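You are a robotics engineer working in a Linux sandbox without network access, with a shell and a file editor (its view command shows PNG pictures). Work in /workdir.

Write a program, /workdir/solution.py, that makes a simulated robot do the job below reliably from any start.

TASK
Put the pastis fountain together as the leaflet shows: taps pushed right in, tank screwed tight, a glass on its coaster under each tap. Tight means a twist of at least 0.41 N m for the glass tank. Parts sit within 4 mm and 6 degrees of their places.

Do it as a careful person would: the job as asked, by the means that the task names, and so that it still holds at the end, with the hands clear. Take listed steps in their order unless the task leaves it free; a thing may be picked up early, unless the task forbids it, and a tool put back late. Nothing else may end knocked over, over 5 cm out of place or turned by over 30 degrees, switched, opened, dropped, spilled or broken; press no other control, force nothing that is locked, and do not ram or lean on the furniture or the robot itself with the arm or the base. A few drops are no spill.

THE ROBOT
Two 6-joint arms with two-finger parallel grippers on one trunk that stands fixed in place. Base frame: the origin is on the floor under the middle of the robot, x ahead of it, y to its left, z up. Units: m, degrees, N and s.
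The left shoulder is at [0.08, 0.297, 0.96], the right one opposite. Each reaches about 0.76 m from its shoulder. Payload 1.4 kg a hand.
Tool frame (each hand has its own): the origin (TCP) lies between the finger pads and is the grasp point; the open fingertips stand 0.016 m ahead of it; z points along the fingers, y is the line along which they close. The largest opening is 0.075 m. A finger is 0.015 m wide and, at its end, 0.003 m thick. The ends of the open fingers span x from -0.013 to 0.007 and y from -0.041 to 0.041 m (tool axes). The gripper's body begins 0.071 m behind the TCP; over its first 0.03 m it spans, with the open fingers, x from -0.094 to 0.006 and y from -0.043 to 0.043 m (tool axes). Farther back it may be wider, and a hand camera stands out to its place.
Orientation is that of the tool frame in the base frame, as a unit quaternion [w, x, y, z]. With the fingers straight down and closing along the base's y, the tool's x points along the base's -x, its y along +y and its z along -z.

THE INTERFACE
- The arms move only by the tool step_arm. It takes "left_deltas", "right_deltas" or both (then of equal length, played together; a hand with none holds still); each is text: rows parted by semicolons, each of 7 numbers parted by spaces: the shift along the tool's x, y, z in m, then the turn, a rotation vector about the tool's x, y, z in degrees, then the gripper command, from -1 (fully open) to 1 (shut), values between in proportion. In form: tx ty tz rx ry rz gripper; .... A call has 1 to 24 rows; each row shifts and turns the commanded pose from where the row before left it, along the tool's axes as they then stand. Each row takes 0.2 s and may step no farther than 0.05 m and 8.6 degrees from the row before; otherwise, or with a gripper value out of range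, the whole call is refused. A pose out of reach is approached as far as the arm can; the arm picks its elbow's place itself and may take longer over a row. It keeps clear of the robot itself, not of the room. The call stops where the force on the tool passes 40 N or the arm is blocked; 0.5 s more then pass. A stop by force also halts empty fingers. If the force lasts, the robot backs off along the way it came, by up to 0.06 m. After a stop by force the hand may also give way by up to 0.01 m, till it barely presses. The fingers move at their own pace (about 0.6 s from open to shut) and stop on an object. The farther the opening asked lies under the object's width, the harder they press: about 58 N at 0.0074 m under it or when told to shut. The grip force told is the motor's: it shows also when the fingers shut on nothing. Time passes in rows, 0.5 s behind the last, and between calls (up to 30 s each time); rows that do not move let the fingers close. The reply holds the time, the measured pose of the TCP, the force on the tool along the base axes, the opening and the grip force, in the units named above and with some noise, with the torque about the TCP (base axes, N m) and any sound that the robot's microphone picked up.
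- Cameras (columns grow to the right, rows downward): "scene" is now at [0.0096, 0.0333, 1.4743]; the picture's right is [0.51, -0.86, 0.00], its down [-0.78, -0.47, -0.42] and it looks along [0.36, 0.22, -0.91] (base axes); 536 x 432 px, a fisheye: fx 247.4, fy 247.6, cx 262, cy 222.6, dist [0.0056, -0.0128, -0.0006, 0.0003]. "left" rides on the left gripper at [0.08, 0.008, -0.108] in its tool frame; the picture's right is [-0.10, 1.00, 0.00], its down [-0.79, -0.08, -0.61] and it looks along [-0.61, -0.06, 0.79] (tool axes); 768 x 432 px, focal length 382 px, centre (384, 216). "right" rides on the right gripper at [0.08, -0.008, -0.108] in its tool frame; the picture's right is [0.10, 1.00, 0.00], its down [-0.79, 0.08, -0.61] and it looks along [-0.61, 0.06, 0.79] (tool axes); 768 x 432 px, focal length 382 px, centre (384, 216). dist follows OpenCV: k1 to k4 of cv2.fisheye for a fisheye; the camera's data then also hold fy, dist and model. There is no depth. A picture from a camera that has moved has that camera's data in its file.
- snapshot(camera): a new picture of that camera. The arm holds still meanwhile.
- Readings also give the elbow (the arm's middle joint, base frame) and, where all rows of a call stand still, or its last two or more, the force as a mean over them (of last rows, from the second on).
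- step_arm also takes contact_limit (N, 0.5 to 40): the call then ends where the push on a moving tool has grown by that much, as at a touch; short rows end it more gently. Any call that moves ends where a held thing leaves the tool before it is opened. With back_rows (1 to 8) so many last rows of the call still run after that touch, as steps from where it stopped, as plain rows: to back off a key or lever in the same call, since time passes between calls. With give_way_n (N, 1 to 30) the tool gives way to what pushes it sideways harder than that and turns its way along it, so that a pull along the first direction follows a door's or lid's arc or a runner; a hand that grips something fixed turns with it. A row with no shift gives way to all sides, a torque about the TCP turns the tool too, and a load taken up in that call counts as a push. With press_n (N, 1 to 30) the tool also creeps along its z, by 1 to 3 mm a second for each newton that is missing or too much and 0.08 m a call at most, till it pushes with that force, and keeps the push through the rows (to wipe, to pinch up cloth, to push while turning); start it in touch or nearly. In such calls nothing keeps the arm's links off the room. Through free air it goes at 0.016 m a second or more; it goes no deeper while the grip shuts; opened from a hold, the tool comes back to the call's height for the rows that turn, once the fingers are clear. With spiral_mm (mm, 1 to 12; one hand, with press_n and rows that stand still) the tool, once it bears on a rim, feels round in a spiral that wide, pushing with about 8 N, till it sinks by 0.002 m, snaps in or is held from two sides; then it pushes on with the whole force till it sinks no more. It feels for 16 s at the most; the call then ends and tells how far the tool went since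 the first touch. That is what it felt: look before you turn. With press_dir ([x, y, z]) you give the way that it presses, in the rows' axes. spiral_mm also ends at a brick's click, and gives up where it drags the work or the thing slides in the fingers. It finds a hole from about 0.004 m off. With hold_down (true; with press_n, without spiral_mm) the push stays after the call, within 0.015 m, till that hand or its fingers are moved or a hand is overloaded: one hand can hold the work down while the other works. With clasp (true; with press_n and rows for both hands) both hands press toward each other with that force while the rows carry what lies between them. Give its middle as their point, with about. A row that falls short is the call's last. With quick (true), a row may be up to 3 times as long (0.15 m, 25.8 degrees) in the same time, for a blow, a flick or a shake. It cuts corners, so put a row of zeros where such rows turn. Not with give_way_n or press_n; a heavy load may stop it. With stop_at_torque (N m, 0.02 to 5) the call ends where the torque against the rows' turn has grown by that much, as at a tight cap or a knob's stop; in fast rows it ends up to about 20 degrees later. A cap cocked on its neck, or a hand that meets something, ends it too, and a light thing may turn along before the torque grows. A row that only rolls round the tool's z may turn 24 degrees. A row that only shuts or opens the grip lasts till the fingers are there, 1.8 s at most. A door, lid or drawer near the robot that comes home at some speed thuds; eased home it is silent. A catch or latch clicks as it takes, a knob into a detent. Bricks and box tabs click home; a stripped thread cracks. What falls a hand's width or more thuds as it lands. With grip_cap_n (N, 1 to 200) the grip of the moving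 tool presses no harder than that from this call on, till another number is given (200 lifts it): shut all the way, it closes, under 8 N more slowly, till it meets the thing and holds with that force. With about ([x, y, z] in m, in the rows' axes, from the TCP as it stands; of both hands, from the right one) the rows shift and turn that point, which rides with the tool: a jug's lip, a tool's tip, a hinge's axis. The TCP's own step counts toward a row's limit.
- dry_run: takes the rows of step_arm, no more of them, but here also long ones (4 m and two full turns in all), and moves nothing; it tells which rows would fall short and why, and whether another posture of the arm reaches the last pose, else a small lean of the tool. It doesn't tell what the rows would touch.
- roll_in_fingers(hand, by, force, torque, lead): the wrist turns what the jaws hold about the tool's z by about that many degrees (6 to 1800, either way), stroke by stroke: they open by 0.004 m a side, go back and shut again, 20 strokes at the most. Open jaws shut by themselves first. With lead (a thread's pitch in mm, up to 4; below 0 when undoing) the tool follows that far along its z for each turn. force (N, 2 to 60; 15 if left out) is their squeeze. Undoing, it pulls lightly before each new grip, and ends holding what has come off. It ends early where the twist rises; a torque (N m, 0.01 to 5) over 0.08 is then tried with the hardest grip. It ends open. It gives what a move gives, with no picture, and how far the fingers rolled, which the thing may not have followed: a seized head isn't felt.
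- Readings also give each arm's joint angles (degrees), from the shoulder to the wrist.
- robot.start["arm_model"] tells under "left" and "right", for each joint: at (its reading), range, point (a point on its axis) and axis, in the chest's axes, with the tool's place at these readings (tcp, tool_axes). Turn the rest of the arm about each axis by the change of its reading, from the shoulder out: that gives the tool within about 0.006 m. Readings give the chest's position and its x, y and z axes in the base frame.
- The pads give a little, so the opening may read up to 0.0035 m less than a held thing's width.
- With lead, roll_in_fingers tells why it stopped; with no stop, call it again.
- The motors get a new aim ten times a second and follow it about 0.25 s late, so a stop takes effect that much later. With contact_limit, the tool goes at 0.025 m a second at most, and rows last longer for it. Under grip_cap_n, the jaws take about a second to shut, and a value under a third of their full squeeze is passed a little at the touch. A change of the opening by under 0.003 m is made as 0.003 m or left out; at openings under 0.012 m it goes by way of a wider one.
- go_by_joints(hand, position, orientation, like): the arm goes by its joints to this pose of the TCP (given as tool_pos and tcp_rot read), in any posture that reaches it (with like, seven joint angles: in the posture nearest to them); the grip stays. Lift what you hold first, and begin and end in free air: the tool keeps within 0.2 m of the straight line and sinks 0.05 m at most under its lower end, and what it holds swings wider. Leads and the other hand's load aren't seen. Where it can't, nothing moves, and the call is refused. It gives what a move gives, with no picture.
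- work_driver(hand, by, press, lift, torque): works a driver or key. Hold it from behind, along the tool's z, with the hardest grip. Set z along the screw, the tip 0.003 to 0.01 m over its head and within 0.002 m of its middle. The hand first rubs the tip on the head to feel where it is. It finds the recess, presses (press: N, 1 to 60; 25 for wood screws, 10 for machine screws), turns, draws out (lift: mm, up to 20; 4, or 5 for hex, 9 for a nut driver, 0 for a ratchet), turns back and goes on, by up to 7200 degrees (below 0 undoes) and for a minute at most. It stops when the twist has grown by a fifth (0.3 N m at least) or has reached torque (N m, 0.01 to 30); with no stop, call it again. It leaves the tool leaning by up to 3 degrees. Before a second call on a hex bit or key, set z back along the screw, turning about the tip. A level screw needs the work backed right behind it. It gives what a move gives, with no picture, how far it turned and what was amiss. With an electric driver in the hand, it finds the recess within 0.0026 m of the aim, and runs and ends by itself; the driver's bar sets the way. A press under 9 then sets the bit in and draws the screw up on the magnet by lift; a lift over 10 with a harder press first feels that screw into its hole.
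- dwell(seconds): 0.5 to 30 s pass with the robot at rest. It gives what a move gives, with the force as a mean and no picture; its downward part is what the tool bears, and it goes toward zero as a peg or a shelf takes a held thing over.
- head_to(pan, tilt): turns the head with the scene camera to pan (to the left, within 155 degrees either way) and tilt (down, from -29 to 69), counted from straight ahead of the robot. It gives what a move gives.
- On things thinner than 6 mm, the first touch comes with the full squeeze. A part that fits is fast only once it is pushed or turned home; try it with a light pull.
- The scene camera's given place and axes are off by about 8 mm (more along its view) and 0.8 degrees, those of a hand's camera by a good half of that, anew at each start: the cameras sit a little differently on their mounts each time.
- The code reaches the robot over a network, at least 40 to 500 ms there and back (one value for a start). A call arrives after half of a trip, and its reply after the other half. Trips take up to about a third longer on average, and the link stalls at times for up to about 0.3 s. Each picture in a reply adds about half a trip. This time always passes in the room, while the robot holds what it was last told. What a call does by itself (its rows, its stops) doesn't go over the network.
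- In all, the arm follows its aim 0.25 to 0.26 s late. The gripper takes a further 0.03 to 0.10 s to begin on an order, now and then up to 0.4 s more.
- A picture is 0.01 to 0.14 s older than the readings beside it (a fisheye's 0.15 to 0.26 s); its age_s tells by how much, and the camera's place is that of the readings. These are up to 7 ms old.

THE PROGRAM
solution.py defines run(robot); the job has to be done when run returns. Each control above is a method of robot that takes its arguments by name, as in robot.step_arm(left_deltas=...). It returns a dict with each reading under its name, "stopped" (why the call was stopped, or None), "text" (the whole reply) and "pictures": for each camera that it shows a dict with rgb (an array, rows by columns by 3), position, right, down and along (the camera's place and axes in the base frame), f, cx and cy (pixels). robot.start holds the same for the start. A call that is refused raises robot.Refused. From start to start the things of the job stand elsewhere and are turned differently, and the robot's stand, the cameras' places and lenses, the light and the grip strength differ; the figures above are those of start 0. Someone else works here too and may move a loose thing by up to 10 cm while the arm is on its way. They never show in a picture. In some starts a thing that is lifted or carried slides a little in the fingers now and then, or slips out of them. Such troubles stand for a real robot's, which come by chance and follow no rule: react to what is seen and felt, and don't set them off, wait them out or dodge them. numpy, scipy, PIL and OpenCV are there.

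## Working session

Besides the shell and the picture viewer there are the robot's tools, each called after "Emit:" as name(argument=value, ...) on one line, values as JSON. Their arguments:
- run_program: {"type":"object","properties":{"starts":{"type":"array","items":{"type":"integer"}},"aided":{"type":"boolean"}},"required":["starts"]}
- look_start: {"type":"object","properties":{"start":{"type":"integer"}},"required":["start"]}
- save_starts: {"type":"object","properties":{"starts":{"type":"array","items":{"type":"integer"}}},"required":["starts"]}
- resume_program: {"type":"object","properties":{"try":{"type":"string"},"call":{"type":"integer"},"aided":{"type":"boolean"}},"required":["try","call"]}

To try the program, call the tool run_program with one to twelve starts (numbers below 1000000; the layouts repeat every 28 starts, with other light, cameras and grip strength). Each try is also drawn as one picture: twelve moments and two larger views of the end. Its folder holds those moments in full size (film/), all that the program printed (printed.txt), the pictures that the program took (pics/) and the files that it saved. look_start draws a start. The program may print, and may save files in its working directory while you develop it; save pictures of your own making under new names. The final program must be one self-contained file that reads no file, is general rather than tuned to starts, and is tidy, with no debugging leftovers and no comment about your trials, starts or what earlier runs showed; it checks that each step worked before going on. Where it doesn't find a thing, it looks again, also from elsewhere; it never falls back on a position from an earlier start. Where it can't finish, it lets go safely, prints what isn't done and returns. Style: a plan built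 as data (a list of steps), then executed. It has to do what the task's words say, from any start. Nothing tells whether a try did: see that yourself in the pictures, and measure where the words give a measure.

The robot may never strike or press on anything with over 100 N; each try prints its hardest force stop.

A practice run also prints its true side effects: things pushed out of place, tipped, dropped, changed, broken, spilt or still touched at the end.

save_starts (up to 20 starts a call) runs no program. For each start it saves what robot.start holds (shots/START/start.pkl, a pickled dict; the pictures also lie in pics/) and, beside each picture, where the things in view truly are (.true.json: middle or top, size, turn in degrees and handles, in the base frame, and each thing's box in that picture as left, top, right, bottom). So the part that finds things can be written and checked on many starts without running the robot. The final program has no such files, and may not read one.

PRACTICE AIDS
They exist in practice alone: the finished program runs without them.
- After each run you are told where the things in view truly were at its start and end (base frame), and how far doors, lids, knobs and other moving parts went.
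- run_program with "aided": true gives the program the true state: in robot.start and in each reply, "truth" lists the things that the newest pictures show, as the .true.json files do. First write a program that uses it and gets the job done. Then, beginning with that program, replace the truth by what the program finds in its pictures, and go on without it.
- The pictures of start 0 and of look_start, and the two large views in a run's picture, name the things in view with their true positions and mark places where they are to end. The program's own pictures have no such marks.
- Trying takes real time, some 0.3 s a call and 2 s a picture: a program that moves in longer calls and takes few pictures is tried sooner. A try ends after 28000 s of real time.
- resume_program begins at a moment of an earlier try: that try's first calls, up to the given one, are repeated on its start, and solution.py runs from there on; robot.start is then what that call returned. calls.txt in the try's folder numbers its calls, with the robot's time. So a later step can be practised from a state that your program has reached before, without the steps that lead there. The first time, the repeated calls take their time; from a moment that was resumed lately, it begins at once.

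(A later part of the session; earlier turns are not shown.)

```bash
cd /workdir && ls && ls src dev runs && wc -l src/*.py
```

```text
dev
pics
runs
shots
solution.py
src
start0
dev:
__pycache__
a.png
b.png
cal_cache.py
crop.py
devlog.py
env.py
kfit.py
kin0.py
lib0.py
m0.png
m1.png
mask_left.png
mask_right.png
mm.py
mont.py
plot.py
sfm.py
t1.py
t2.py
tab.py
tmpview.py

runs:
002_start1
004_start0
005_start23
006_start1
006_start7
007_start0
007_start14
007_start23
008_start0
008_start14
008_start23

src:
p1_base.py
p2_rig.py
p3_calib.py
  158 src/p1_base.py
  147 src/p2_rig.py
  121 src/p3_calib.py
  426 total
```

```bash
cd /workdir && cat src/p1_base.py src/p2_rig.py
```

```text
"""Assembles the pastis fountain in the order of its leaflet."""
import itertools

import cv2
import numpy as np
from scipy import ndimage, sparse
from scipy.spatial.transform import Rotation

HANDS = ("left", "right")
SIDE = {"left": 1, "right": -1}
OTHER = {"left": "right", "right": "left"}
UP = np.array([0.0, 0.0, 1.0])


class Trouble(Exception):
    """A step did not work out as it should."""


# ---------------------------------------------------------------- poses (4 x 4 matrices, metres and degrees)

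def pose(position=(0, 0, 0), rotation=None):
    result = np.eye(4)
    result[:3, 3] = position
    if rotation is not None:
        result[:3, :3] = rotation
    return result


def spin(vector):
    return Rotation.from_rotvec(vector, degrees=True).as_matrix()


def spin_of(rotation):
    return Rotation.from_matrix(rotation[..., :3, :3]).as_rotvec(degrees=True)


def turn_x(angle):
    return pose(rotation=spin([angle, 0, 0]))


def turn_y(angle):
    return pose(rotation=spin([0, angle, 0]))


def turn_z(angle):
    return pose(rotation=spin([0, 0, angle]))


def shift(x=0.0, y=0.0, z=0.0):
    return pose((x, y, z))


def inverse(frame):
    return pose(-frame[:3, :3].T @ frame[:3, 3], frame[:3, :3].T)


def carry(frame, points):
    return np.asarray(points) @ frame[:3, :3].T + frame[:3, 3]


def unit(vectors):
    return vectors / np.maximum(np.linalg.norm(vectors, axis=-1, keepdims=True), 1e-12)


def wrap(angle, period=360):
    return (angle + period / 2) % period - period / 2


def yaw_of(frame):
    return np.degrees(np.arctan2(frame[1, 0], frame[0, 0]))


def tilt_of(frame):
    return np.degrees(np.arccos(np.clip(frame[2, 2], -1, 1)))


def upright(frame):
    return pose(frame[:3, 3]) @ turn_z(yaw_of(frame))


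def distance(first, second):
    return np.linalg.norm(first[:3, 3] - second[:3, 3])


def angle_between(first, second):
    return np.linalg.norm(spin_of(first[:3, :3].T @ second[:3, :3]))


def blend(first, second, share):
    """The pose a share of the way along the straight line between two poses."""
    turn = spin_of(first[:3, :3].T @ second[:3, :3])
    return pose(first[:3, 3] + share * (second[:3, 3] - first[:3, 3]), first[:3, :3] @ spin(share * turn))


def pointing(heading=0.0, lean=0.0):
    """A tool with level jaws whose fingers lean from straight down toward a heading."""
    return turn_z(heading) @ turn_y(180 - lean)


# ---------------------------------------------------------------- the arms' kinematics

JOINT_LOW = np.array([-148.0, -88, 22, -88, 2, -118])
JOINT_HIGH = np.array([173.0, 118, 175, 88, 178, 118])
JOINT_HOME = np.array([0.0, 0, 90, 0, 90, 0])
JOINT_POINTS = np.array([[0, 0, 0], [0.02, 0, 0], [0.02, 0, 0.264], [0.265, 0, 0.324], [0.339, 0, 0.324],
                         [0.374, 0, 0.324]])
TOOL_AT_HOME = shift(0.5053, 0, 0.28) @ turn_y(90)
WRIST_IN_TOOL = np.array([-0.044, 0, -0.1663])


class Chain:
    """Forward and inverse kinematics of one arm."""

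    def __init__(self, hand, chest):
        self.side = side = SIDE[hand]
        self.base = np.asarray(chest) + [0.06, 0.3 * side, 0]
        self.axes = np.array([[0, 0, -side], [0, 1, 0], [0, 1, 0], [0, 1, 0], [0, 0, side], [-side, 0, 0]], float)

    def links(self, joints):
        """Points on the joint axes, the axes and the tool pose, for one or many postures."""
        turns = (np.asarray(joints) - JOINT_HOME)[..., None] * self.axes
        turns = spin(turns.reshape(-1, 3)).reshape(turns.shape + (3,))
        rotation, point, points, axes = np.eye(3), self.base, [], []
        for index, link in enumerate(np.diff(np.vstack([JOINT_POINTS, TOOL_AT_HOME[:3, 3]]), axis=0)):
            rotation = rotation @ turns[..., index, :, :]
            axes.append(rotation @ self.axes[index])
            points.append(point + 0 * axes[-1])
            point = point + rotation @ link
        tool = np.zeros(point.shape[:-1] + (4, 4))
        tool[..., :3, :3], tool[..., :3, 3], tool[..., 3, 3] = rotation @ TOOL_AT_HOME[:3, :3], point, 1
        return np.stack(points, -2), np.stack(axes, -2), tool

    def tool(self, joints):
        return self.links(joints)[2]

    def jacobian(self, joints, point=None):
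        """Shift of a point on the tool (m) and turn of the tool (rad) for each radian of each joint."""
        points, axes, tool = self.links(joints)
        return np.vstack([np.cross(axes, (tool[:3, 3] if point is None else point) - points).T, axes.T])

    def solve(self, tool):
        """The joint angles for one or many tool poses; NaN where the arm is too short."""
        x, y, z = np.moveaxis(tool[..., :3, :3] @ WRIST_IN_TOOL + tool[..., :3, 3] - self.base, -1, 0)
        heading = np.arctan2(y, x)
        ahead = np.stack([np.cos(heading), np.sin(heading), 0 * heading], -1)
        across, fingers = np.cross(UP, ahead), tool[..., :3, 2]
        pitch = np.arctan2(-fingers[..., 2], (fingers * ahead).sum(-1))
        swing = np.arcsin(np.clip((fingers * across).sum(-1), -1, 1))
        under = -np.sin(pitch)[..., None] * ahead - np.cos(pitch)[..., None] * UP
        roll = np.arctan2(-(tool[..., :3, 1] * under).sum(-1), (tool[..., :3, 0] * under).sum(-1))
        out, up = np.hypot(x, y) - 0.02 - 0.074 * np.cos(pitch), z + 0.074 * np.sin(pitch)
        upper, fore = 0.264, np.hypot(0.245, 0.06)
        cosine = (out ** 2 + up ** 2 - upper ** 2 - fore ** 2) / (2 * upper * fore)
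        bend = np.where(abs(cosine) <= 1, np.arccos(np.clip(cosine, -1, 1)), np.nan)
        shoulder = np.arctan2(out, up) - np.arctan2(fore * np.sin(bend), upper + fore * np.cos(bend))
        elbow = bend + np.arctan2(0.06, 0.245)
        return np.degrees(np.stack([-self.side * heading, shoulder, elbow, pitch + np.pi / 2 - shoulder - elbow,
                                    np.pi / 2 + self.side * swing, -self.side * roll], -1))


# ---------------------------------------------------------------- moving the arms and taking pictures

FULL_OPENING = 0.075
FRICTION = np.array([0.22, 0.62, 0.58, 0.44, 0.40, 0.38])  # how far each joint trails its aim, degrees


class Arm:
    """One arm: its readings, its calibration and the aim that its motors were last given."""

    def __init__(self, hand, start):
        self.hand = hand
        self.chain = Chain(hand, start["chest position"])
        self.offsets = np.zeros(6)  # true minus read joint angles
        self.read(start)
        self.aim = self.chain.tool(self.joints)
        self.sag = np.zeros(6)  # the part of aim minus reading that is not friction
        self.grip = -1.0
        self.given_mount = inverse(self.aim) @ given_camera(start["pictures"][hand])
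        self.mount = self.given_mount

    def read(self, reply):
        joints = np.delete(reply[self.hand + "_joint angles"], 2)
        jacobian = self.chain.jacobian(joints)[:3] * np.radians(1)
        miss = np.array(reply[self.hand + "_tool_pos"]) - self.chain.tool(joints)[:3, 3]
        self.joints = joints + jacobian.T @ np.linalg.solve(jacobian @ jacobian.T + 4e-6 * np.eye(3), miss)
        self.width = reply[self.hand + "_gripper_width"]
        self.squeeze = reply[self.hand + "_finger_force"]
        self.force = np.array(reply[self.hand + "_force"])
        self.torque = np.array(reply[self.hand + "_wrist_torque"])

    @property
    def tool(self):
        return self.chain.tool(self.joints + self.offsets)

    @property
    def lag(self):
        return self.chain.solve(self.aim) - self.joints

    def solve(self, tool):
        """The joint readings at which the tool truly stands at a pose."""
        return self.chain.solve(tool) - self.offsets

    def leeway(self, tool):
        """Degrees left to the nearest joint limit at one or many poses."""
        joints = self.solve(tool)
        return np.nan_to_num(np.minimum(joints - JOINT_LOW, JOINT_HIGH - joints).min(-1), nan=-99)

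    def rows(self, postures):
        """Rows of step_arm that take the aim through joint postures; the aim is moved along."""
        rows = []
        for goal in self.chain.tool(np.array(postures)):
            count = int(max(distance(self.aim, goal) / 0.049, angle_between(self.aim, goal) / 8.4)) + 1
            for aim in [blend(self.aim, goal, (index + 1) / count) for index in range(count - 1)] + [goal]:
                step = inverse(self.aim) @ aim
                rows.append(" ".join(f"{value:.6f}" for value in (*step[:3, 3], *spin_of(step), self.grip)))
                self.aim = aim
        return rows


def given_camera(picture):
    axes = np.array([picture["right"], picture["down"], picture["along"]]).T
    return pose(picture["position"], Rotation.from_matrix(axes).as_matrix())


def eased(count):
    """Shares of a way for its rows, shorter at both ends so that the arm does not swing."""
    steps = np.minimum(np.minimum(np.arange(count) + 1, (count - np.arange(count)) * 0.7), 2.0)
    return np.cumsum(steps) / steps.sum()


class Rig:
    """The robot, moved in true (calibrated) poses."""

    def __init__(self, robot):
        self.robot = robot
        self.arms = {hand: Arm(hand, robot.start) for hand in HANDS}
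        self.reply = robot.start

    def call(self, name, **arguments):
        try:
            self.reply = getattr(self.robot, name)(**arguments)
        except self.robot.Refused as refusal:
            raise Trouble(f"{name} was refused: {refusal}") from refusal
        if "left_joint angles" in self.reply:
            for arm in self.arms.values():
                arm.read(self.reply)
        return self.reply

    def send(self, postures, **options):
        """Runs the motors' aims through joint postures, given by hand. Returns why it stopped, or None."""
        rows = {hand: self.arms[hand].rows(path) for hand, path in postures.items()}
        count = max(map(len, rows.values()))
        for hand, own in rows.items():
            own += [f"0 0 0 0 0 0 {self.arms[hand].grip:.4f}"] * (count - len(own))
        for part in np.array_split(np.arange(count), -(-count // 24)):
            deltas = {hand + "_deltas": ";".join(own[index] for index in part) for hand, own in rows.items()}
            stopped = self.call("step_arm", **deltas, **options)["stopped"]
            if stopped:
                for hand in rows:
                    arm = self.arms[hand]
                    arm.aim = arm.chain.tool(arm.joints + arm.sag)
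                return stopped
        return None

    def follow(self, hand, postures, free=True, **options):
        """Takes the joints through postures, leading each by its friction. In free air the sag is learnt."""
        arm = self.arms[hand]
        start, lead, way, aims = arm.joints, arm.lag, np.zeros(6), []
        anchor = start
        for posture in postures:
            moving = abs(posture - anchor) > 0.04
            way = np.where(moving, np.sign(posture - anchor), way)
            anchor = np.where(moving, posture, anchor)
            lead = np.where(moving, arm.sag + way * FRICTION, lead)
            aims.append(np.clip(posture + lead, JOINT_LOW - [0, 0, 6, 0, 0, 0], JOINT_HIGH))
        stopped = self.send({hand: aims}, **options)
        if free and not stopped:
            arm.sag = np.where(way != 0, arm.sag + 0.8 * (postures[-1] - arm.joints), arm.sag)
        return stopped

    def line(self, hand, goal, step=0.03, turn=7.0, **options):
        """Moves the tool straight to a pose."""
        arm = self.arms[hand]
        start = arm.tool
        length = max(distance(start, goal) / step, angle_between(start, goal) / turn)
        postures = arm.solve(np.array([blend(start, goal, share) for share in eased(int(length + 1.9))]))
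        if np.isnan(postures).any():
            raise Trouble(f"the {hand} hand cannot reach along its way")
        return self.follow(hand, postures, **options)

    def settle(self, hand, goal, tolerance=0.0005, tries=4):
        """Corrects the tool's pose in free air until the readings agree with the goal."""
        arm = self.arms[hand]
        for _ in range(tries):
            if distance(arm.tool, goal) < tolerance and angle_between(arm.tool, goal) < 900 * tolerance:
                return
            self.follow(hand, [arm.solve(goal)])

    def fingers(self, hand, opening, force=200, rows=1):
        arm = self.arms[hand]
        arm.grip = float(np.clip(1 - 2 * opening / FULL_OPENING, -1, 1))
        return self.send({hand: [arm.chain.solve(arm.aim)] * rows}, grip_cap_n=force)

    def picture(self, hand):
        return View(self.arms[hand], self.call("snapshot", camera=hand)["pictures"][hand])
```

```bash
cd /workdir && cat src/p3_calib.py dev/tmpview.py dev/env.py dev/devlog.py dev/cal_cache.py solution.py
```

```text
# ---------------------------------------------------------------- calibration of joints and cameras from pictures

def match_features(views):
    """Tracks of SIFT features, as arrays: view, track and picture point (in focal lengths) of each sighting."""
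    sift = cv2.SIFT_create(1500, contrastThreshold=0.015, enable_precise_upscale=True)
    spots, looks = [], []
    for view in views:
        free = cv2.erode(view.open_pixels(), np.ones((15, 15)))
        keys, descriptors = sift.detectAndCompute(cv2.cvtColor(view.rgb, cv2.COLOR_RGB2GRAY), free)
        spots.append((np.array([key.pt for key in keys]).reshape(-1, 2) - view.centre) / view.focal)
        looks.append(np.sqrt(descriptors / descriptors.sum(1, keepdims=True)) if keys else np.zeros((0, 128)))
    first = np.cumsum([0] + [len(own) for own in spots])
    pairs = []
    for a, b in itertools.combinations(range(len(views)), 2):
        if views[a].camera[:3, 2] @ views[b].camera[:3, 2] < 0.5 or min(len(spots[a]), len(spots[b])) < 15:
            continue
        gaps = np.sqrt(np.maximum(2 - 2 * looks[a] @ looks[b].T, 0))
        best, (nearest, second) = gaps.argmin(1), np.partition(gaps, 1, axis=1)[:, :2].T
        kept = np.flatnonzero((nearest < 0.75 * second) & (gaps.argmin(0)[best] == np.arange(len(best))))
        rays = [unit(np.insert(spots[k][own], 2, 1, axis=1) @ views[k].camera[:3, :3].T)
                for k, own in ((a, kept), (b, best[kept]))]
        plane = unit(np.cross(views[a].camera[:3, 3] - views[b].camera[:3, 3], rays[0]))
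        kept = kept[abs((plane * rays[1]).sum(1)) < 0.25]
        if len(kept) >= 15:
            agree = cv2.findEssentialMat(spots[a][kept], spots[b][best[kept]], np.eye(3), cv2.RANSAC, 0.999, 0.003)[1]
            if agree is not None and agree.sum() >= 12:
                kept = kept[agree.ravel() > 0]
                pairs.append(np.array([first[a] + kept, first[b] + best[kept]]))
    if len(pairs) < len(views):
        raise Trouble("the pictures have too little in common to calibrate the arms")
    pairs = np.hstack(pairs)
    links = sparse.coo_matrix((np.ones(pairs.shape[1]), pairs), shape=(first[-1],) * 2)
    track = sparse.csgraph.connected_components(links, directed=False)[1]
    seen_in = np.repeat(np.arange(len(views)), np.diff(first))
    sightings = np.bincount(track)
    different = np.bincount(np.unique(track * len(views) + seen_in) // len(views))
    kept = ((sightings >= 3) & (sightings == different))[track]
    return seen_in[kept], np.unique(track[kept], return_inverse=True)[1], np.vstack(spots)[kept]


def place_features(cameras, track, spots):
    """A first place for each tracked feature: the depth at which its rays agree best."""
    rays = unit(np.einsum("nij,nj->ni", cameras[:, :3, :3], np.insert(spots, 2, 1, axis=1)))
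    gather = sparse.csr_matrix((1 / np.bincount(track)[track], (track, np.arange(len(track)))))
    places = np.array([gather @ (cameras[:, :3, 3] + depth * rays) for depth in np.geomspace(0.2, 5, 14)])
    agreement = [gather @ (unit(own[track] - cameras[:, :3, 3]) * rays).sum(1) for own in places]
    return places[np.argmax(agreement, 0), np.arange(places.shape[1])]


def calibrate(views, mounts):
    """Finds each arm's joint offsets and camera mount by bundle adjustment.

    mounts gives, by hand, the mount's error as the fingers' outline tells it, with its information matrix.
    Unknowns: six joint offsets and six mount errors for each arm, then six joint plays for each view.
    """
    seen_in, track, spots = match_features(views)
    count, rows = len(views), np.repeat(np.arange(2 * len(track)), 9)
    values = np.zeros(24 + 6 * count)
    expected = values.copy()
    prior = np.diag(np.r_[np.tile([3.0, 1.5, 1.5, 3, 3, 4] + [1] * 6, 2), np.full(6 * count, 0.14)] ** -2)
    for first, hand in zip((6, 18), HANDS):
        expected[first:first + 6], prior[first:first + 6, first:first + 6] = mounts[hand]
    values += expected

    def cameras_and_slopes():
        cameras, slopes = [], np.zeros((6 * count, len(values)))
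        for index, view in enumerate(views):
            arm, first = view.arm, 12 * HANDS.index(view.arm.hand)
            play = slice(24 + 6 * index, 30 + 6 * index)
            arm.offsets, error = values[first:first + 6].copy(), values[first + 6:first + 12]
            arm.mount = arm.given_mount @ pose(error[:3], spin(error[3:]))
            joints = view.joints + arm.offsets + values[play]
            camera = arm.chain.tool(joints) @ arm.mount
            own = slopes[6 * index:6 * index + 6]
            own[:, first:first + 6] = own[:, play] = arm.chain.jacobian(joints, camera[:3, 3]) * np.radians(1)
            own[:, first + 6:first + 12] = np.kron(np.diag([1, np.radians(1)]), camera[:3, :3])
            cameras.append(camera)
        return np.array(cameras), slopes

    places = place_features(cameras_and_slopes()[0][seen_in], track, spots)
    columns = np.c_[6 * seen_in[:, None] + np.arange(6), 6 * count + 3 * track[:, None] + np.arange(3)]
    for reach in np.r_[np.geomspace(30, 0.8, 24), [0.8] * 6]:
        cameras, slopes = cameras_and_slopes()
        rotations, levers = cameras[seen_in, :3, :3], places[track] - cameras[seen_in, :3, 3]
        local = np.einsum("nji,nj->ni", rotations, levers)
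        depth = np.maximum(local[:, 2:], 0.03)
        misses = (local[:, :2] / depth - spots) * views[0].focal
        weights = 1 / np.sqrt(1 + (misses ** 2).sum(1) / reach ** 2) / max(0.5, reach / 3)
        by_place = np.concatenate([np.broadcast_to(np.eye(2), (len(track), 2, 2)), -(local[:, :2] / depth)[..., None]], 2)
        by_place = by_place @ rotations.transpose(0, 2, 1) * (views[0].focal * weights / depth[:, 0])[:, None, None]
        blocks = np.concatenate([-by_place, np.cross(by_place, levers[:, None]), by_place], 2)
        jacobian = sparse.csr_matrix((blocks.ravel(), (rows, np.repeat(columns, 2, 0).ravel())))
        jacobian.resize(2 * len(track), 6 * count + places.size)
        by_view, by_point = jacobian[:, :6 * count], jacobian[:, 6 * count:]
        pull = (misses * weights[:, None]).ravel()
        own = (by_point.T @ by_point + 20 * sparse.eye(places.size)).tobsr((3, 3))
        own = sparse.bsr_matrix((np.linalg.inv(own.data), own.indices, own.indptr))
        mixed = by_view.T @ by_point
        normal = slopes.T @ (by_view.T @ by_view - mixed @ own @ mixed.T).toarray() @ slopes + prior
        gradient = slopes.T @ (by_view.T @ pull - mixed @ (own @ (by_point.T @ pull))) + prior @ (values - expected)
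        step = -np.linalg.solve(normal, gradient)
        values += step
        places -= (own @ (by_point.T @ pull + mixed.T @ (slopes @ step))).reshape(-1, 3)
    for view, camera in zip(views, cameras_and_slopes()[0]):
        view.camera = camera
    if (np.linalg.norm(misses, axis=1) < 1.5).sum() < 15 * count:
        raise Trouble("the calibration does not fit the pictures")
    return np.sqrt(np.diag(np.linalg.inv(normal)))[:24]


# x, y, z, heading and lean of the left tool for the first look over the table; the right tool mirrors them
SURVEY = [(0.34, 0.48, 0.95, 15, 0), (0.46, 0.45, 0.94, 0, 12), (0.50, 0.40, 0.98, -45, 28), (0.36, 0.36, 1.0, -15, 45),
          (0.33, 0.28, 0.94, 0, -8), (0.44, 0.26, 0.95, 55, 8), (0.45, 0.20, 0.95, -80, 5), (0.58, 0.20, 0.96, -10, 40),
          (0.44, 0.10, 0.98, 20, 32), (0.34, 0.05, 0.95, -10, 0), (0.46, 0.05, 0.95, -45, 18), (0.32, 0.16, 1.02, -5, 28)]
PARKED = (0.24, 0.50, 0.97, 45, 5)


def mirrored(hand, x, y, z, heading, lean):
    return shift(x, y * SIDE[hand], z) @ pointing(heading * SIDE[hand], lean)
class View:
    def __init__(self, arm, picture):
        self.arm=arm;self.joints=arm.joints.copy();self.width=arm.width;self.rgb=np.ascontiguousarray(picture["rgb"]);self.focal=picture["f"]
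        self.centre=np.array([picture["cx"],picture["cy"]])-.5;self.camera=arm.tool@arm.mount
    def open_pixels(self): return cv2.imread(f'/workdir/dev/mask_{self.arm.hand}.png',0)
import sys,glob,pickle,os,time;sys.path.insert(0,'/workdir/dev')
for _f in sorted(glob.glob('/workdir/src/p*.py')): exec(compile(open(_f).read(),_f,'exec'))
if 'View' not in globals(): exec(open('/workdir/dev/tmpview.py').read())
np.set_printoptions(precision=2,suppress=True,linewidth=170)
from plot import panel,sheet
def load(run):
    L=pickle.load(open(f'/workdir/runs/{run}/log.pkl','rb'));arms={h:Arm(h,L[0][2]) for h in HANDS};V=[];tr=None
    for i,(n,k,r) in enumerate(L):
        if 'left_joint angles' in r:
            for a in arms.values(): a.read(r)
        for h,p in r['pictures'].items():
            if h in HANDS and i:
                v=View(arms[h],p);v.index=i;v.truth=r.get('truth');v.other=(arms[OTHER[h]].joints.copy(),arms[OTHER[h]].width);v.given=given_camera(p);V.append(v)
    return L,arms,V
def recam(V):
    for v in V: v.camera=v.arm.chain.tool(v.joints+v.arm.offsets)@v.arm.mount
def grid(im,x0,y0,w,h,s,step=20):
    o=cv2.resize(im[y0:y0+h,x0:x0+w],None,fx=s,fy=s,interpolation=cv2.INTER_CUBIC)
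    for x in range(-(-x0//step)*step,x0+w,step):
        X=int((x-x0+.5)*s);cv2.line(o,(X,0),(X,6),(0,255,255));cv2.putText(o,str(x),(X-10,18),0,.35,(0,255,255))
        for y in range(-(-y0//step)*step,y0+h,step): cv2.circle(o,(X,int((y-y0+.5)*s)),1,(0,255,255),-1)
    for y in range(-(-y0//step)*step,y0+h,step): cv2.putText(o,str(y),(0,int((y-y0+.5)*s)+4),0,.35,(0,255,255))
    return o
def loadcal(run,cal=None):
    L,arms,V=load(run)
    for h,c in pickle.load(open(f'/workdir/runs/{cal or run}/cal.pkl','rb')).items(): arms[h].offsets,arms[h].mount=c[:2]
    recam(V);return L,arms,V
import pickle,time
class Logged:
    """Wraps the robot and records every call for offline study."""
    def __init__(s,robot):
        s._r=robot;s.start=robot.start;s.Refused=robot.Refused;s.log=[('start',{},robot.start)]
    def __getattr__(s,n):
        def f(**k):
            r=getattr(s._r,n)(**k);s.log.append((n,k,r));return r
        return f
    def save(s): pickle.dump(s.log,open('log.pkl','wb'))
exec(open('/workdir/dev/env.py').read())
for run in sys.argv[1:]:
    L,arms,V=load(run);S=V[:12]+V[16:28]
    pr=(np.zeros(6),np.diag(np.array([.003,.003,.005,.3,.3,.3])**-2))
    calibrate(S,{h:pr for h in HANDS})
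    pickle.dump({h:(a.offsets,a.mount,a.given_mount) for h,a in arms.items()},open(f'/workdir/runs/{run}/cal.pkl','wb'))
import sys;sys.path.insert(0,'/workdir/dev')
from devlog import *
for f in ['src/p1_base.py','src/p2_rig.py','src/p3_calib.py','dev/tmpview.py']: exec(open('/workdir/'+f).read())
np.set_printoptions(precision=2,suppress=True,linewidth=170)
def run(robot):
    r=Logged(robot)
    try: go(Rig(r))
    finally: r.save()
def go(rig):
    def mv(h,M,st=0):
        a=rig.arms[h];s=rig.line(h,M);print(h,'lee %.0f'%a.leeway(M),'err',(a.tool-M)[:3,3]*1000,'q',a.solve(M)-a.joints,'sag',a.sag,s)
        for i in range(st):
            rig.follow(h,[a.solve(M)]);print('    err',(a.tool-M)[:3,3]*1000,'q',a.solve(M)-a.joints,'sag',a.sag)
    mv('right',mirrored('right',*PARKED))
    views=[]
    for h in HANDS:
        for k,s in enumerate(SURVEY):
            mv(h,mirrored(h,*s),0);views.append(rig.picture(h))
        mv(h,mirrored(h,.4,.3,.93,0,0))
        for w in (.05,.025,0,.075):
            rig.fingers(h,w);rig.picture(h);print(rig.arms[h].width)
        mv(h,mirrored(h,*PARKED))
    t=time.time();pr=(np.zeros(6),np.diag(np.array([.003,.003,.005,.3,.3,.3])**-2))
    print(calibrate(views,{h:pr for h in HANDS})*([1]*6+[1000]*3+[1]*3+[1]*6+[1000]*3+[1]*3),time.time()-t)
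    for a in rig.arms.values():
        e=inverse(a.given_mount)@a.mount;print(a.offsets,e[:3,3]*1000,spin_of(e))
    a=rig.arms['left'];mv('left',mirrored('left',.48,.2,.95,-15,20));rng=np.random.default_rng(0);D=[]
    for k in range(60):
        q0=a.joints.copy();l0=a.lag;u=q0+l0
        want=rng.uniform(-1,1,6)*FRICTION*1.6 if k else l0
        n=[1,3][k%2];rig.send({'left':[u+(q0+want-u)*(i+1)/n for i in range(n)]})
        D.append(np.r_[n,l0,want,a.joints-q0,a.lag])
    np.save('small.npy',D)
    # the left hand seen by the right camera
    mv('right',mirrored('right',.36,.19,1.06,-75,35))
    for hd in (0,-90,-45):
        mv('left',mirrored('left',.38,.10,.93,hd,0 if hd else 10));rig.picture('right')
    mv('left',mirrored('left',.42,.08,.95,0,70));rig.picture('right')
    rig.call('head_to',pan=0,tilt=62);rig.call('snapshot',camera='scene')
```

```bash
cd /workdir && ls runs/005_start23 runs/005_start23/pics runs/004_start0/pics start0/pics shots/0 shots/0/pics && cat dev/mm.py dev/crop.py dev/lib0.py && cat shots/0/pics/*scene.true.json | head -c 2500
```

```text
runs/004_start0/pics:
000_left.json
000_left.png
000_right.json
000_right.png
000_scene.json
000_scene.png
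002_left.json
002_left.png
004_left.json
004_left.png
007_left.json
007_left.png
009_left.json
009_left.png
011_left.json
011_left.png
014_left.json
014_left.png
016_left.json
016_left.png
018_left.json
018_left.png
021_left.json
021_left.png
023_left.json
023_left.png
025_right.json
025_right.png
028_right.json
028_right.png

runs/005_start23:
calls.txt
film
film.png
log.pkl
pics
printed.txt
solution.py

runs/005_start23/pics:
000_left.json
000_left.png
000_right.json
000_right.png
000_scene.json
000_scene.png
036_right.json
036_right.png
039_right.json
039_right.png
041_right.json
041_right.png
043_right.json
043_right.png
048_right.json
048_right.png
050_right.json
050_right.png
055_right.json
055_right.png
057_right.json
057_right.png
062_right.json
062_right.png
064_right.json
064_right.png
069_right.json
069_right.png
071_right.json
071_right.png
076_right.json
076_right.png
080_right.json
080_right.png
086_left.json
086_left.png
089_left.json
089_left.png
094_left.json
094_left.png
096_left.json
096_left.png
101_left.json
101_left.png
103_left.json
103_left.png
108_left.json
108_left.png
113_left.json
113_left.png
117_left.json
117_left.png
122_left.json
122_left.png
127_left.json
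127_left.png
131_left.json
131_left.png
136_left.json
136_left.png
141_left.json
141_left.png
143_left.json
143_left.png
145_scene.json
145_scene.png

shots/0:
pics
start.pkl

shots/0/pics:
000_left.json
000_left.png
000_left.true.json
000_right.json
000_right.png
000_right.true.json
000_scene.json
000_scene.png
000_scene.true.json

start0/pics:
000_left.json
000_left.png
000_right.json
000_right.png
000_scene.json
000_scene.png
import sys,cv2,numpy as np
# usage: mm.py out cols scale rot files...
out,cols,sc,rot=sys.argv[1],int(sys.argv[2]),float(sys.argv[3]),int(sys.argv[4])
ims=[]
for f in sys.argv[5:]:
    im=cv2.imread(f)
    if rot: im=im[::-1,::-1].copy()
    if im.shape[1]!=768: 
        c=np.zeros((432,768,3),np.uint8); h,w=min(432,im.shape[0]),min(768,im.shape[1]); c[:h,:w]=im[:h,:w]; im=c
    im=cv2.resize(im,None,fx=sc,fy=sc,interpolation=cv2.INTER_CUBIC if sc>1 else cv2.INTER_AREA)
    cv2.putText(im,f.split('/')[-1][:-4],(5,18),0,0.55,(0,255,255),2)
    ims.append(im)
while len(ims)%cols: ims.append(np.zeros_like(ims[0]))
cv2.imwrite(out,np.vstack([np.hstack(ims[i:i+cols]) for i in range(0,len(ims),cols)]))
import sys,cv2,numpy as np
# crop.py out rot cols size  file:x:y:half ...   (x,y in the displayed orientation)
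out,rot,cols,size=sys.argv[1],int(sys.argv[2]),int(sys.argv[3]),int(sys.argv[4])
ims=[]
for a in sys.argv[5:]:
    f,x,y,h=a.split(':');x,y,h=int(x),int(y),int(h)
    im=cv2.imread(f)
    if rot: im=im[::-1,::-1]
    im=cv2.copyMakeBorder(im,h,h,h,h,0)[y:y+2*h,x:x+2*h]
    im=cv2.resize(im,(size,size),interpolation=cv2.INTER_CUBIC);cv2.putText(im,f.split('/')[-1][:-4],(5,15),0,0.45,(0,255,255),1)
    ims.append(im)
while len(ims)%cols: ims.append(np.zeros_like(ims[0]))
cv2.imwrite(out,np.vstack([np.hstack(ims[i:i+cols]) for i in range(0,len(ims),cols)]))
import numpy as np, pickle, time
from scipy.spatial.transform import Rotation as Rot
np.set_printoptions(precision=4,suppress=True,linewidth=170)
def Rq(q): return Rot.from_quat([q[1],q[2],q[3],q[0]]).as_matrix()
DOWN=np.diag([-1.,1,-1])
def Rz(a): return Rot.from_euler('z',a,degrees=True).as_matrix()
def Ry(a): return Rot.from_euler('y',a,degrees=True).as_matrix()
def Rx(a): return Rot.from_euler('x',a,degrees=True).as_matrix()
def T(R=np.eye(3),p=(0,0,0)):
    M=np.eye(4);M[:3,:3]=R;M[:3,3]=p;return M
def tool(p,az=0,tilt=0,roll=0): return T(Rz(az)@Ry(-tilt)@DOWN@Rz(roll),p)
LO=np.array([-148,-88,2,-88,2,-118.]);HI=np.array([173,118,175,88,178,118.])
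L2=np.hypot(.245,.06);A2=np.degrees(np.arctan2(.06,.245))
def ik(h,M):
    s=1 if h=='left' else -1
    x,z=M[:3,0],M[:3,2]
    W=M[:3,3]-.044*x-.1663*z-np.array([.06,.3*s,.96])
    az=np.degrees(np.arctan2(W[1],W[0]));B=Rz(-az)
    W=B@W;Rl=B@M[:3,:3];zl=Rl[:,2]
    pitch=np.degrees(np.arctan2(-zl[2],zl[0]));yaw=np.degrees(np.arcsin(np.clip(zl[1],-1,1)))
    r=W[0]-.02-.074*np.cos(np.radians(pitch));e=W[2]+.074*np.sin(np.radians(pitch))
    d=np.hypot(r,e);c=(d*d-.264**2-L2**2)/(2*.264*L2)
    if abs(c)>1: return None
    b=np.arccos(c);j2=np.degrees(np.arctan2(r,e)-np.arctan2(L2*np.sin(b),.264+L2*np.cos(b)))
    j3=np.degrees(b)+A2;j4=pitch+90-j2-j3
    R0=Ry(pitch)@Rz(yaw)@np.array([[0,0,1],[0,1,0],[-1,0,0.]])
    D=R0.T@Rl;roll=np.degrees(np.arctan2(D[1,0],D[0,0]))
    return np.array([-s*az,j2,j3,j4,90+s*yaw,-s*roll])
def margin(h,M):
    q=ik(h,M)
    return -99 if q is None else float(min((q-LO).min(),(HI-q).min(),q[2]-A2-8))
class Bot:
    def __init__(s,robot):
        s.robot=robot;s.r=dict(robot.start);s.log=[('start',{},robot.start)];s.g={'left':-1,'right':-1}
        s.cmd={h:s.pose(h) for h in('left','right')}
    def call(s,name,**k):
        r=getattr(s.robot,name)(**k);s.r.update({a:b for a,b in r.items() if a!='pictures'})
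        s.log.append((name,k,{**s.r,'pictures':r['pictures']}));return r
    def pose(s,h): return T(Rq(s.r[h+'_tcp_rot']),s.r[h+'_tool_pos'])
    def move(s,h,M,g=None,v=0.03,w=7,frm=None,quiet=False,**k):
        if g is not None: s.g[h]=g
        M0=s.pose(h) if frm is None else frm
        R0=M0[:3,:3];dp=M[:3,3]-M0[:3,3]
        rv=Rot.from_matrix(R0.T@M[:3,:3]).as_rotvec()
        n=int(max(np.ceil(np.linalg.norm(dp)/v),np.ceil(np.degrees(np.linalg.norm(rv))/w),1))
        rows=[];Rc=R0
        for i in range(n):
            rows.append(' '.join(f'{x:.6f}' for x in [*(Rc.T@dp/n),*np.degrees(rv/n),s.g[h]]));Rc=Rc@Rot.from_rotvec(rv/n).as_matrix()
        for i in range(0,n,24):
            r=s.call('step_arm',**{h+'_deltas':';'.join(rows[i:i+24])},**k)
            if r['stopped']: break
        P=s.pose(h)
        if not quiet: print(len(s.log)-1,'move',h,M[:3,3],'err',(P[:3,3]-M[:3,3])*1000,np.round(Rot.from_matrix(P[:3,:3]@M[:3,:3].T).as_rotvec(degrees=True),2),'F',s.r[h+'_force'],r['stopped'],'m%.0f'%margin(h,M))
        return r
    def snap(s,c): return s.call('snapshot',camera=c)['pictures'][c]
    def save(s): pickle.dump(s.log,open('log.pkl','wb'))
def cam_in_tool(h):
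    s=1 if h=='left' else -1
    R=np.array([[-.10*s,1,0],[-.79,-.08*s,-.61],[-.61,-.06*s,.79]]).T
    U,_,V=np.linalg.svd(R);return T(U@V,[.08,.008*s,-.108])
def view(h,target,az,tilt,dist,roll=0,v=-0.15):
    """tool pose that sees target at picture row offset v (tan), dist from camera"""
    M=tool([0,0,0],az,tilt,roll);C=M@cam_in_tool(h)
    d=C[:3,:3]@np.array([0,v,1]);d/=np.linalg.norm(d)
    M[:3,3]=np.array(target)-d*dist-C[:3,3];return M
{"time_s": 0.0, "things": [{"name": "fountain foot", "centre": [0.497, 0.157, 0.811], "size": [0.236, 0.104, 0.139], "yaw": -63.0, "tilt": 0, "foot_top_z": [0.742, 0.881], "box": [267, 156, 333, 197]}, {"name": "blue coaster", "centre": [0.436, 0.332, 0.749], "size": [0.058, 0.058, 0.014], "yaw": -89.0, "tilt": 0, "foot_top_z": [0.742, 0.756], "box": [241, 165, 258, 180]}, {"name": "blue coaster", "centre": [0.459, -0.039, 0.749], "size": [0.058, 0.058, 0.014], "yaw": 127.0, "tilt": 0, "foot_top_z": [0.742, 0.756], "box": [337, 206, 354, 224]}, {"name": "pastis glass", "centre": [0.535, 0.341, 0.779], "size": [0.056, 0.056, 0.074], "yaw": -89.0, "tilt": 0, "foot_top_z": [0.742, 0.816]}, {"name": "pastis glass", "centre": [0.543, -0.023, 0.779], "size": [0.056, 0.056, 0.074], "yaw": -89.0, "tilt": 0, "foot_top_z": [0.742, 0.816], "box": [343, 178, 363, 200]}, {"name": "tap block", "centre": [0.511, 0.451, 0.762], "size": [0.056, 0.031, 0.04], "yaw": -11.0, "tilt": 0, "foot_top_z": [0.742, 0.782]}, {"name": "little tap", "centre": [0.445, -0.128, 0.771], "size": [0.065, 0.026, 0.044], "yaw": -89.0, "tilt": 0, "foot_top_z": [0.749, 0.793], "box": [359, 223, 376, 235]}, {"name": "little tap", "centre": [0.525, -0.126, 0.771], "size": [0.065, 0.026, 0.044], "yaw": -89.0, "tilt": 0, "foot_top_z": [0.749, 0.793], "box": [366, 204, 382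, 217]}, {"name": "rubber seal", "centre": [0.432, 0.517, 0.754], "size": [0.037, 0.037, 0.005], "yaw": -89.0, "tilt": 0, "foot_top_z": [0.752, 0.757], "box": [204, 150, 214, 157]}, {"name": "ice sieve", "centre": [0.593, -0.142, 0.763], "size": [0.057, 0.057, 0.043], "yaw": -18.0, "tilt": 0, "foot_top_z": [0.742, 0.785], "box": [375, 189, 392, 207]}, {"name": "fountain lid", "centre": [0.554, -0.256, 0.763], "size": [0.059, 0.059, 0.042], "yaw": 66.0, "tilt": 0, "foot_top_z": [0.742, 0.784], "box": [398, 216, 411, 231]}, {"name": "glass tank", "centre": [0.536, 0.57, 0.792], "size": [0.094, 0.094, 0.1], "yaw": 116.0, "tilt": 0, "foot_top_z": [0.742, 0.842], "box": [201, 112, 226, 137]}, {"name": "yellow parts board", "centre": [0.554, 0.16, 0.749], "size": [0.88, 0.33, 0.039], "yaw": -89.0, "tilt": 0, "foot_top_z": [0.73, 0.769], "box": [186, 112, 415, 267]}]}
```

View /workdir/start0/pics/000_scene.png

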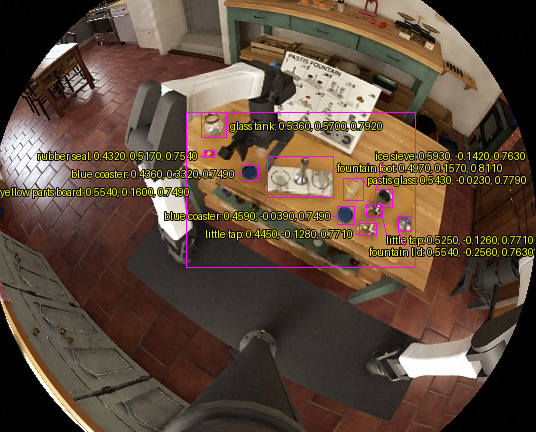

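```bash
cd /workdir && python dev/mm.py dev/a.png 3 0.62 1 $(ls runs/005_start23/pics/0[3-8]*right.png) && python dev/mm.py dev/b.png 3 0.62 1 $(ls runs/005_start23/pics/*left.png | tail -n +2)
```

```text
(no output)
```

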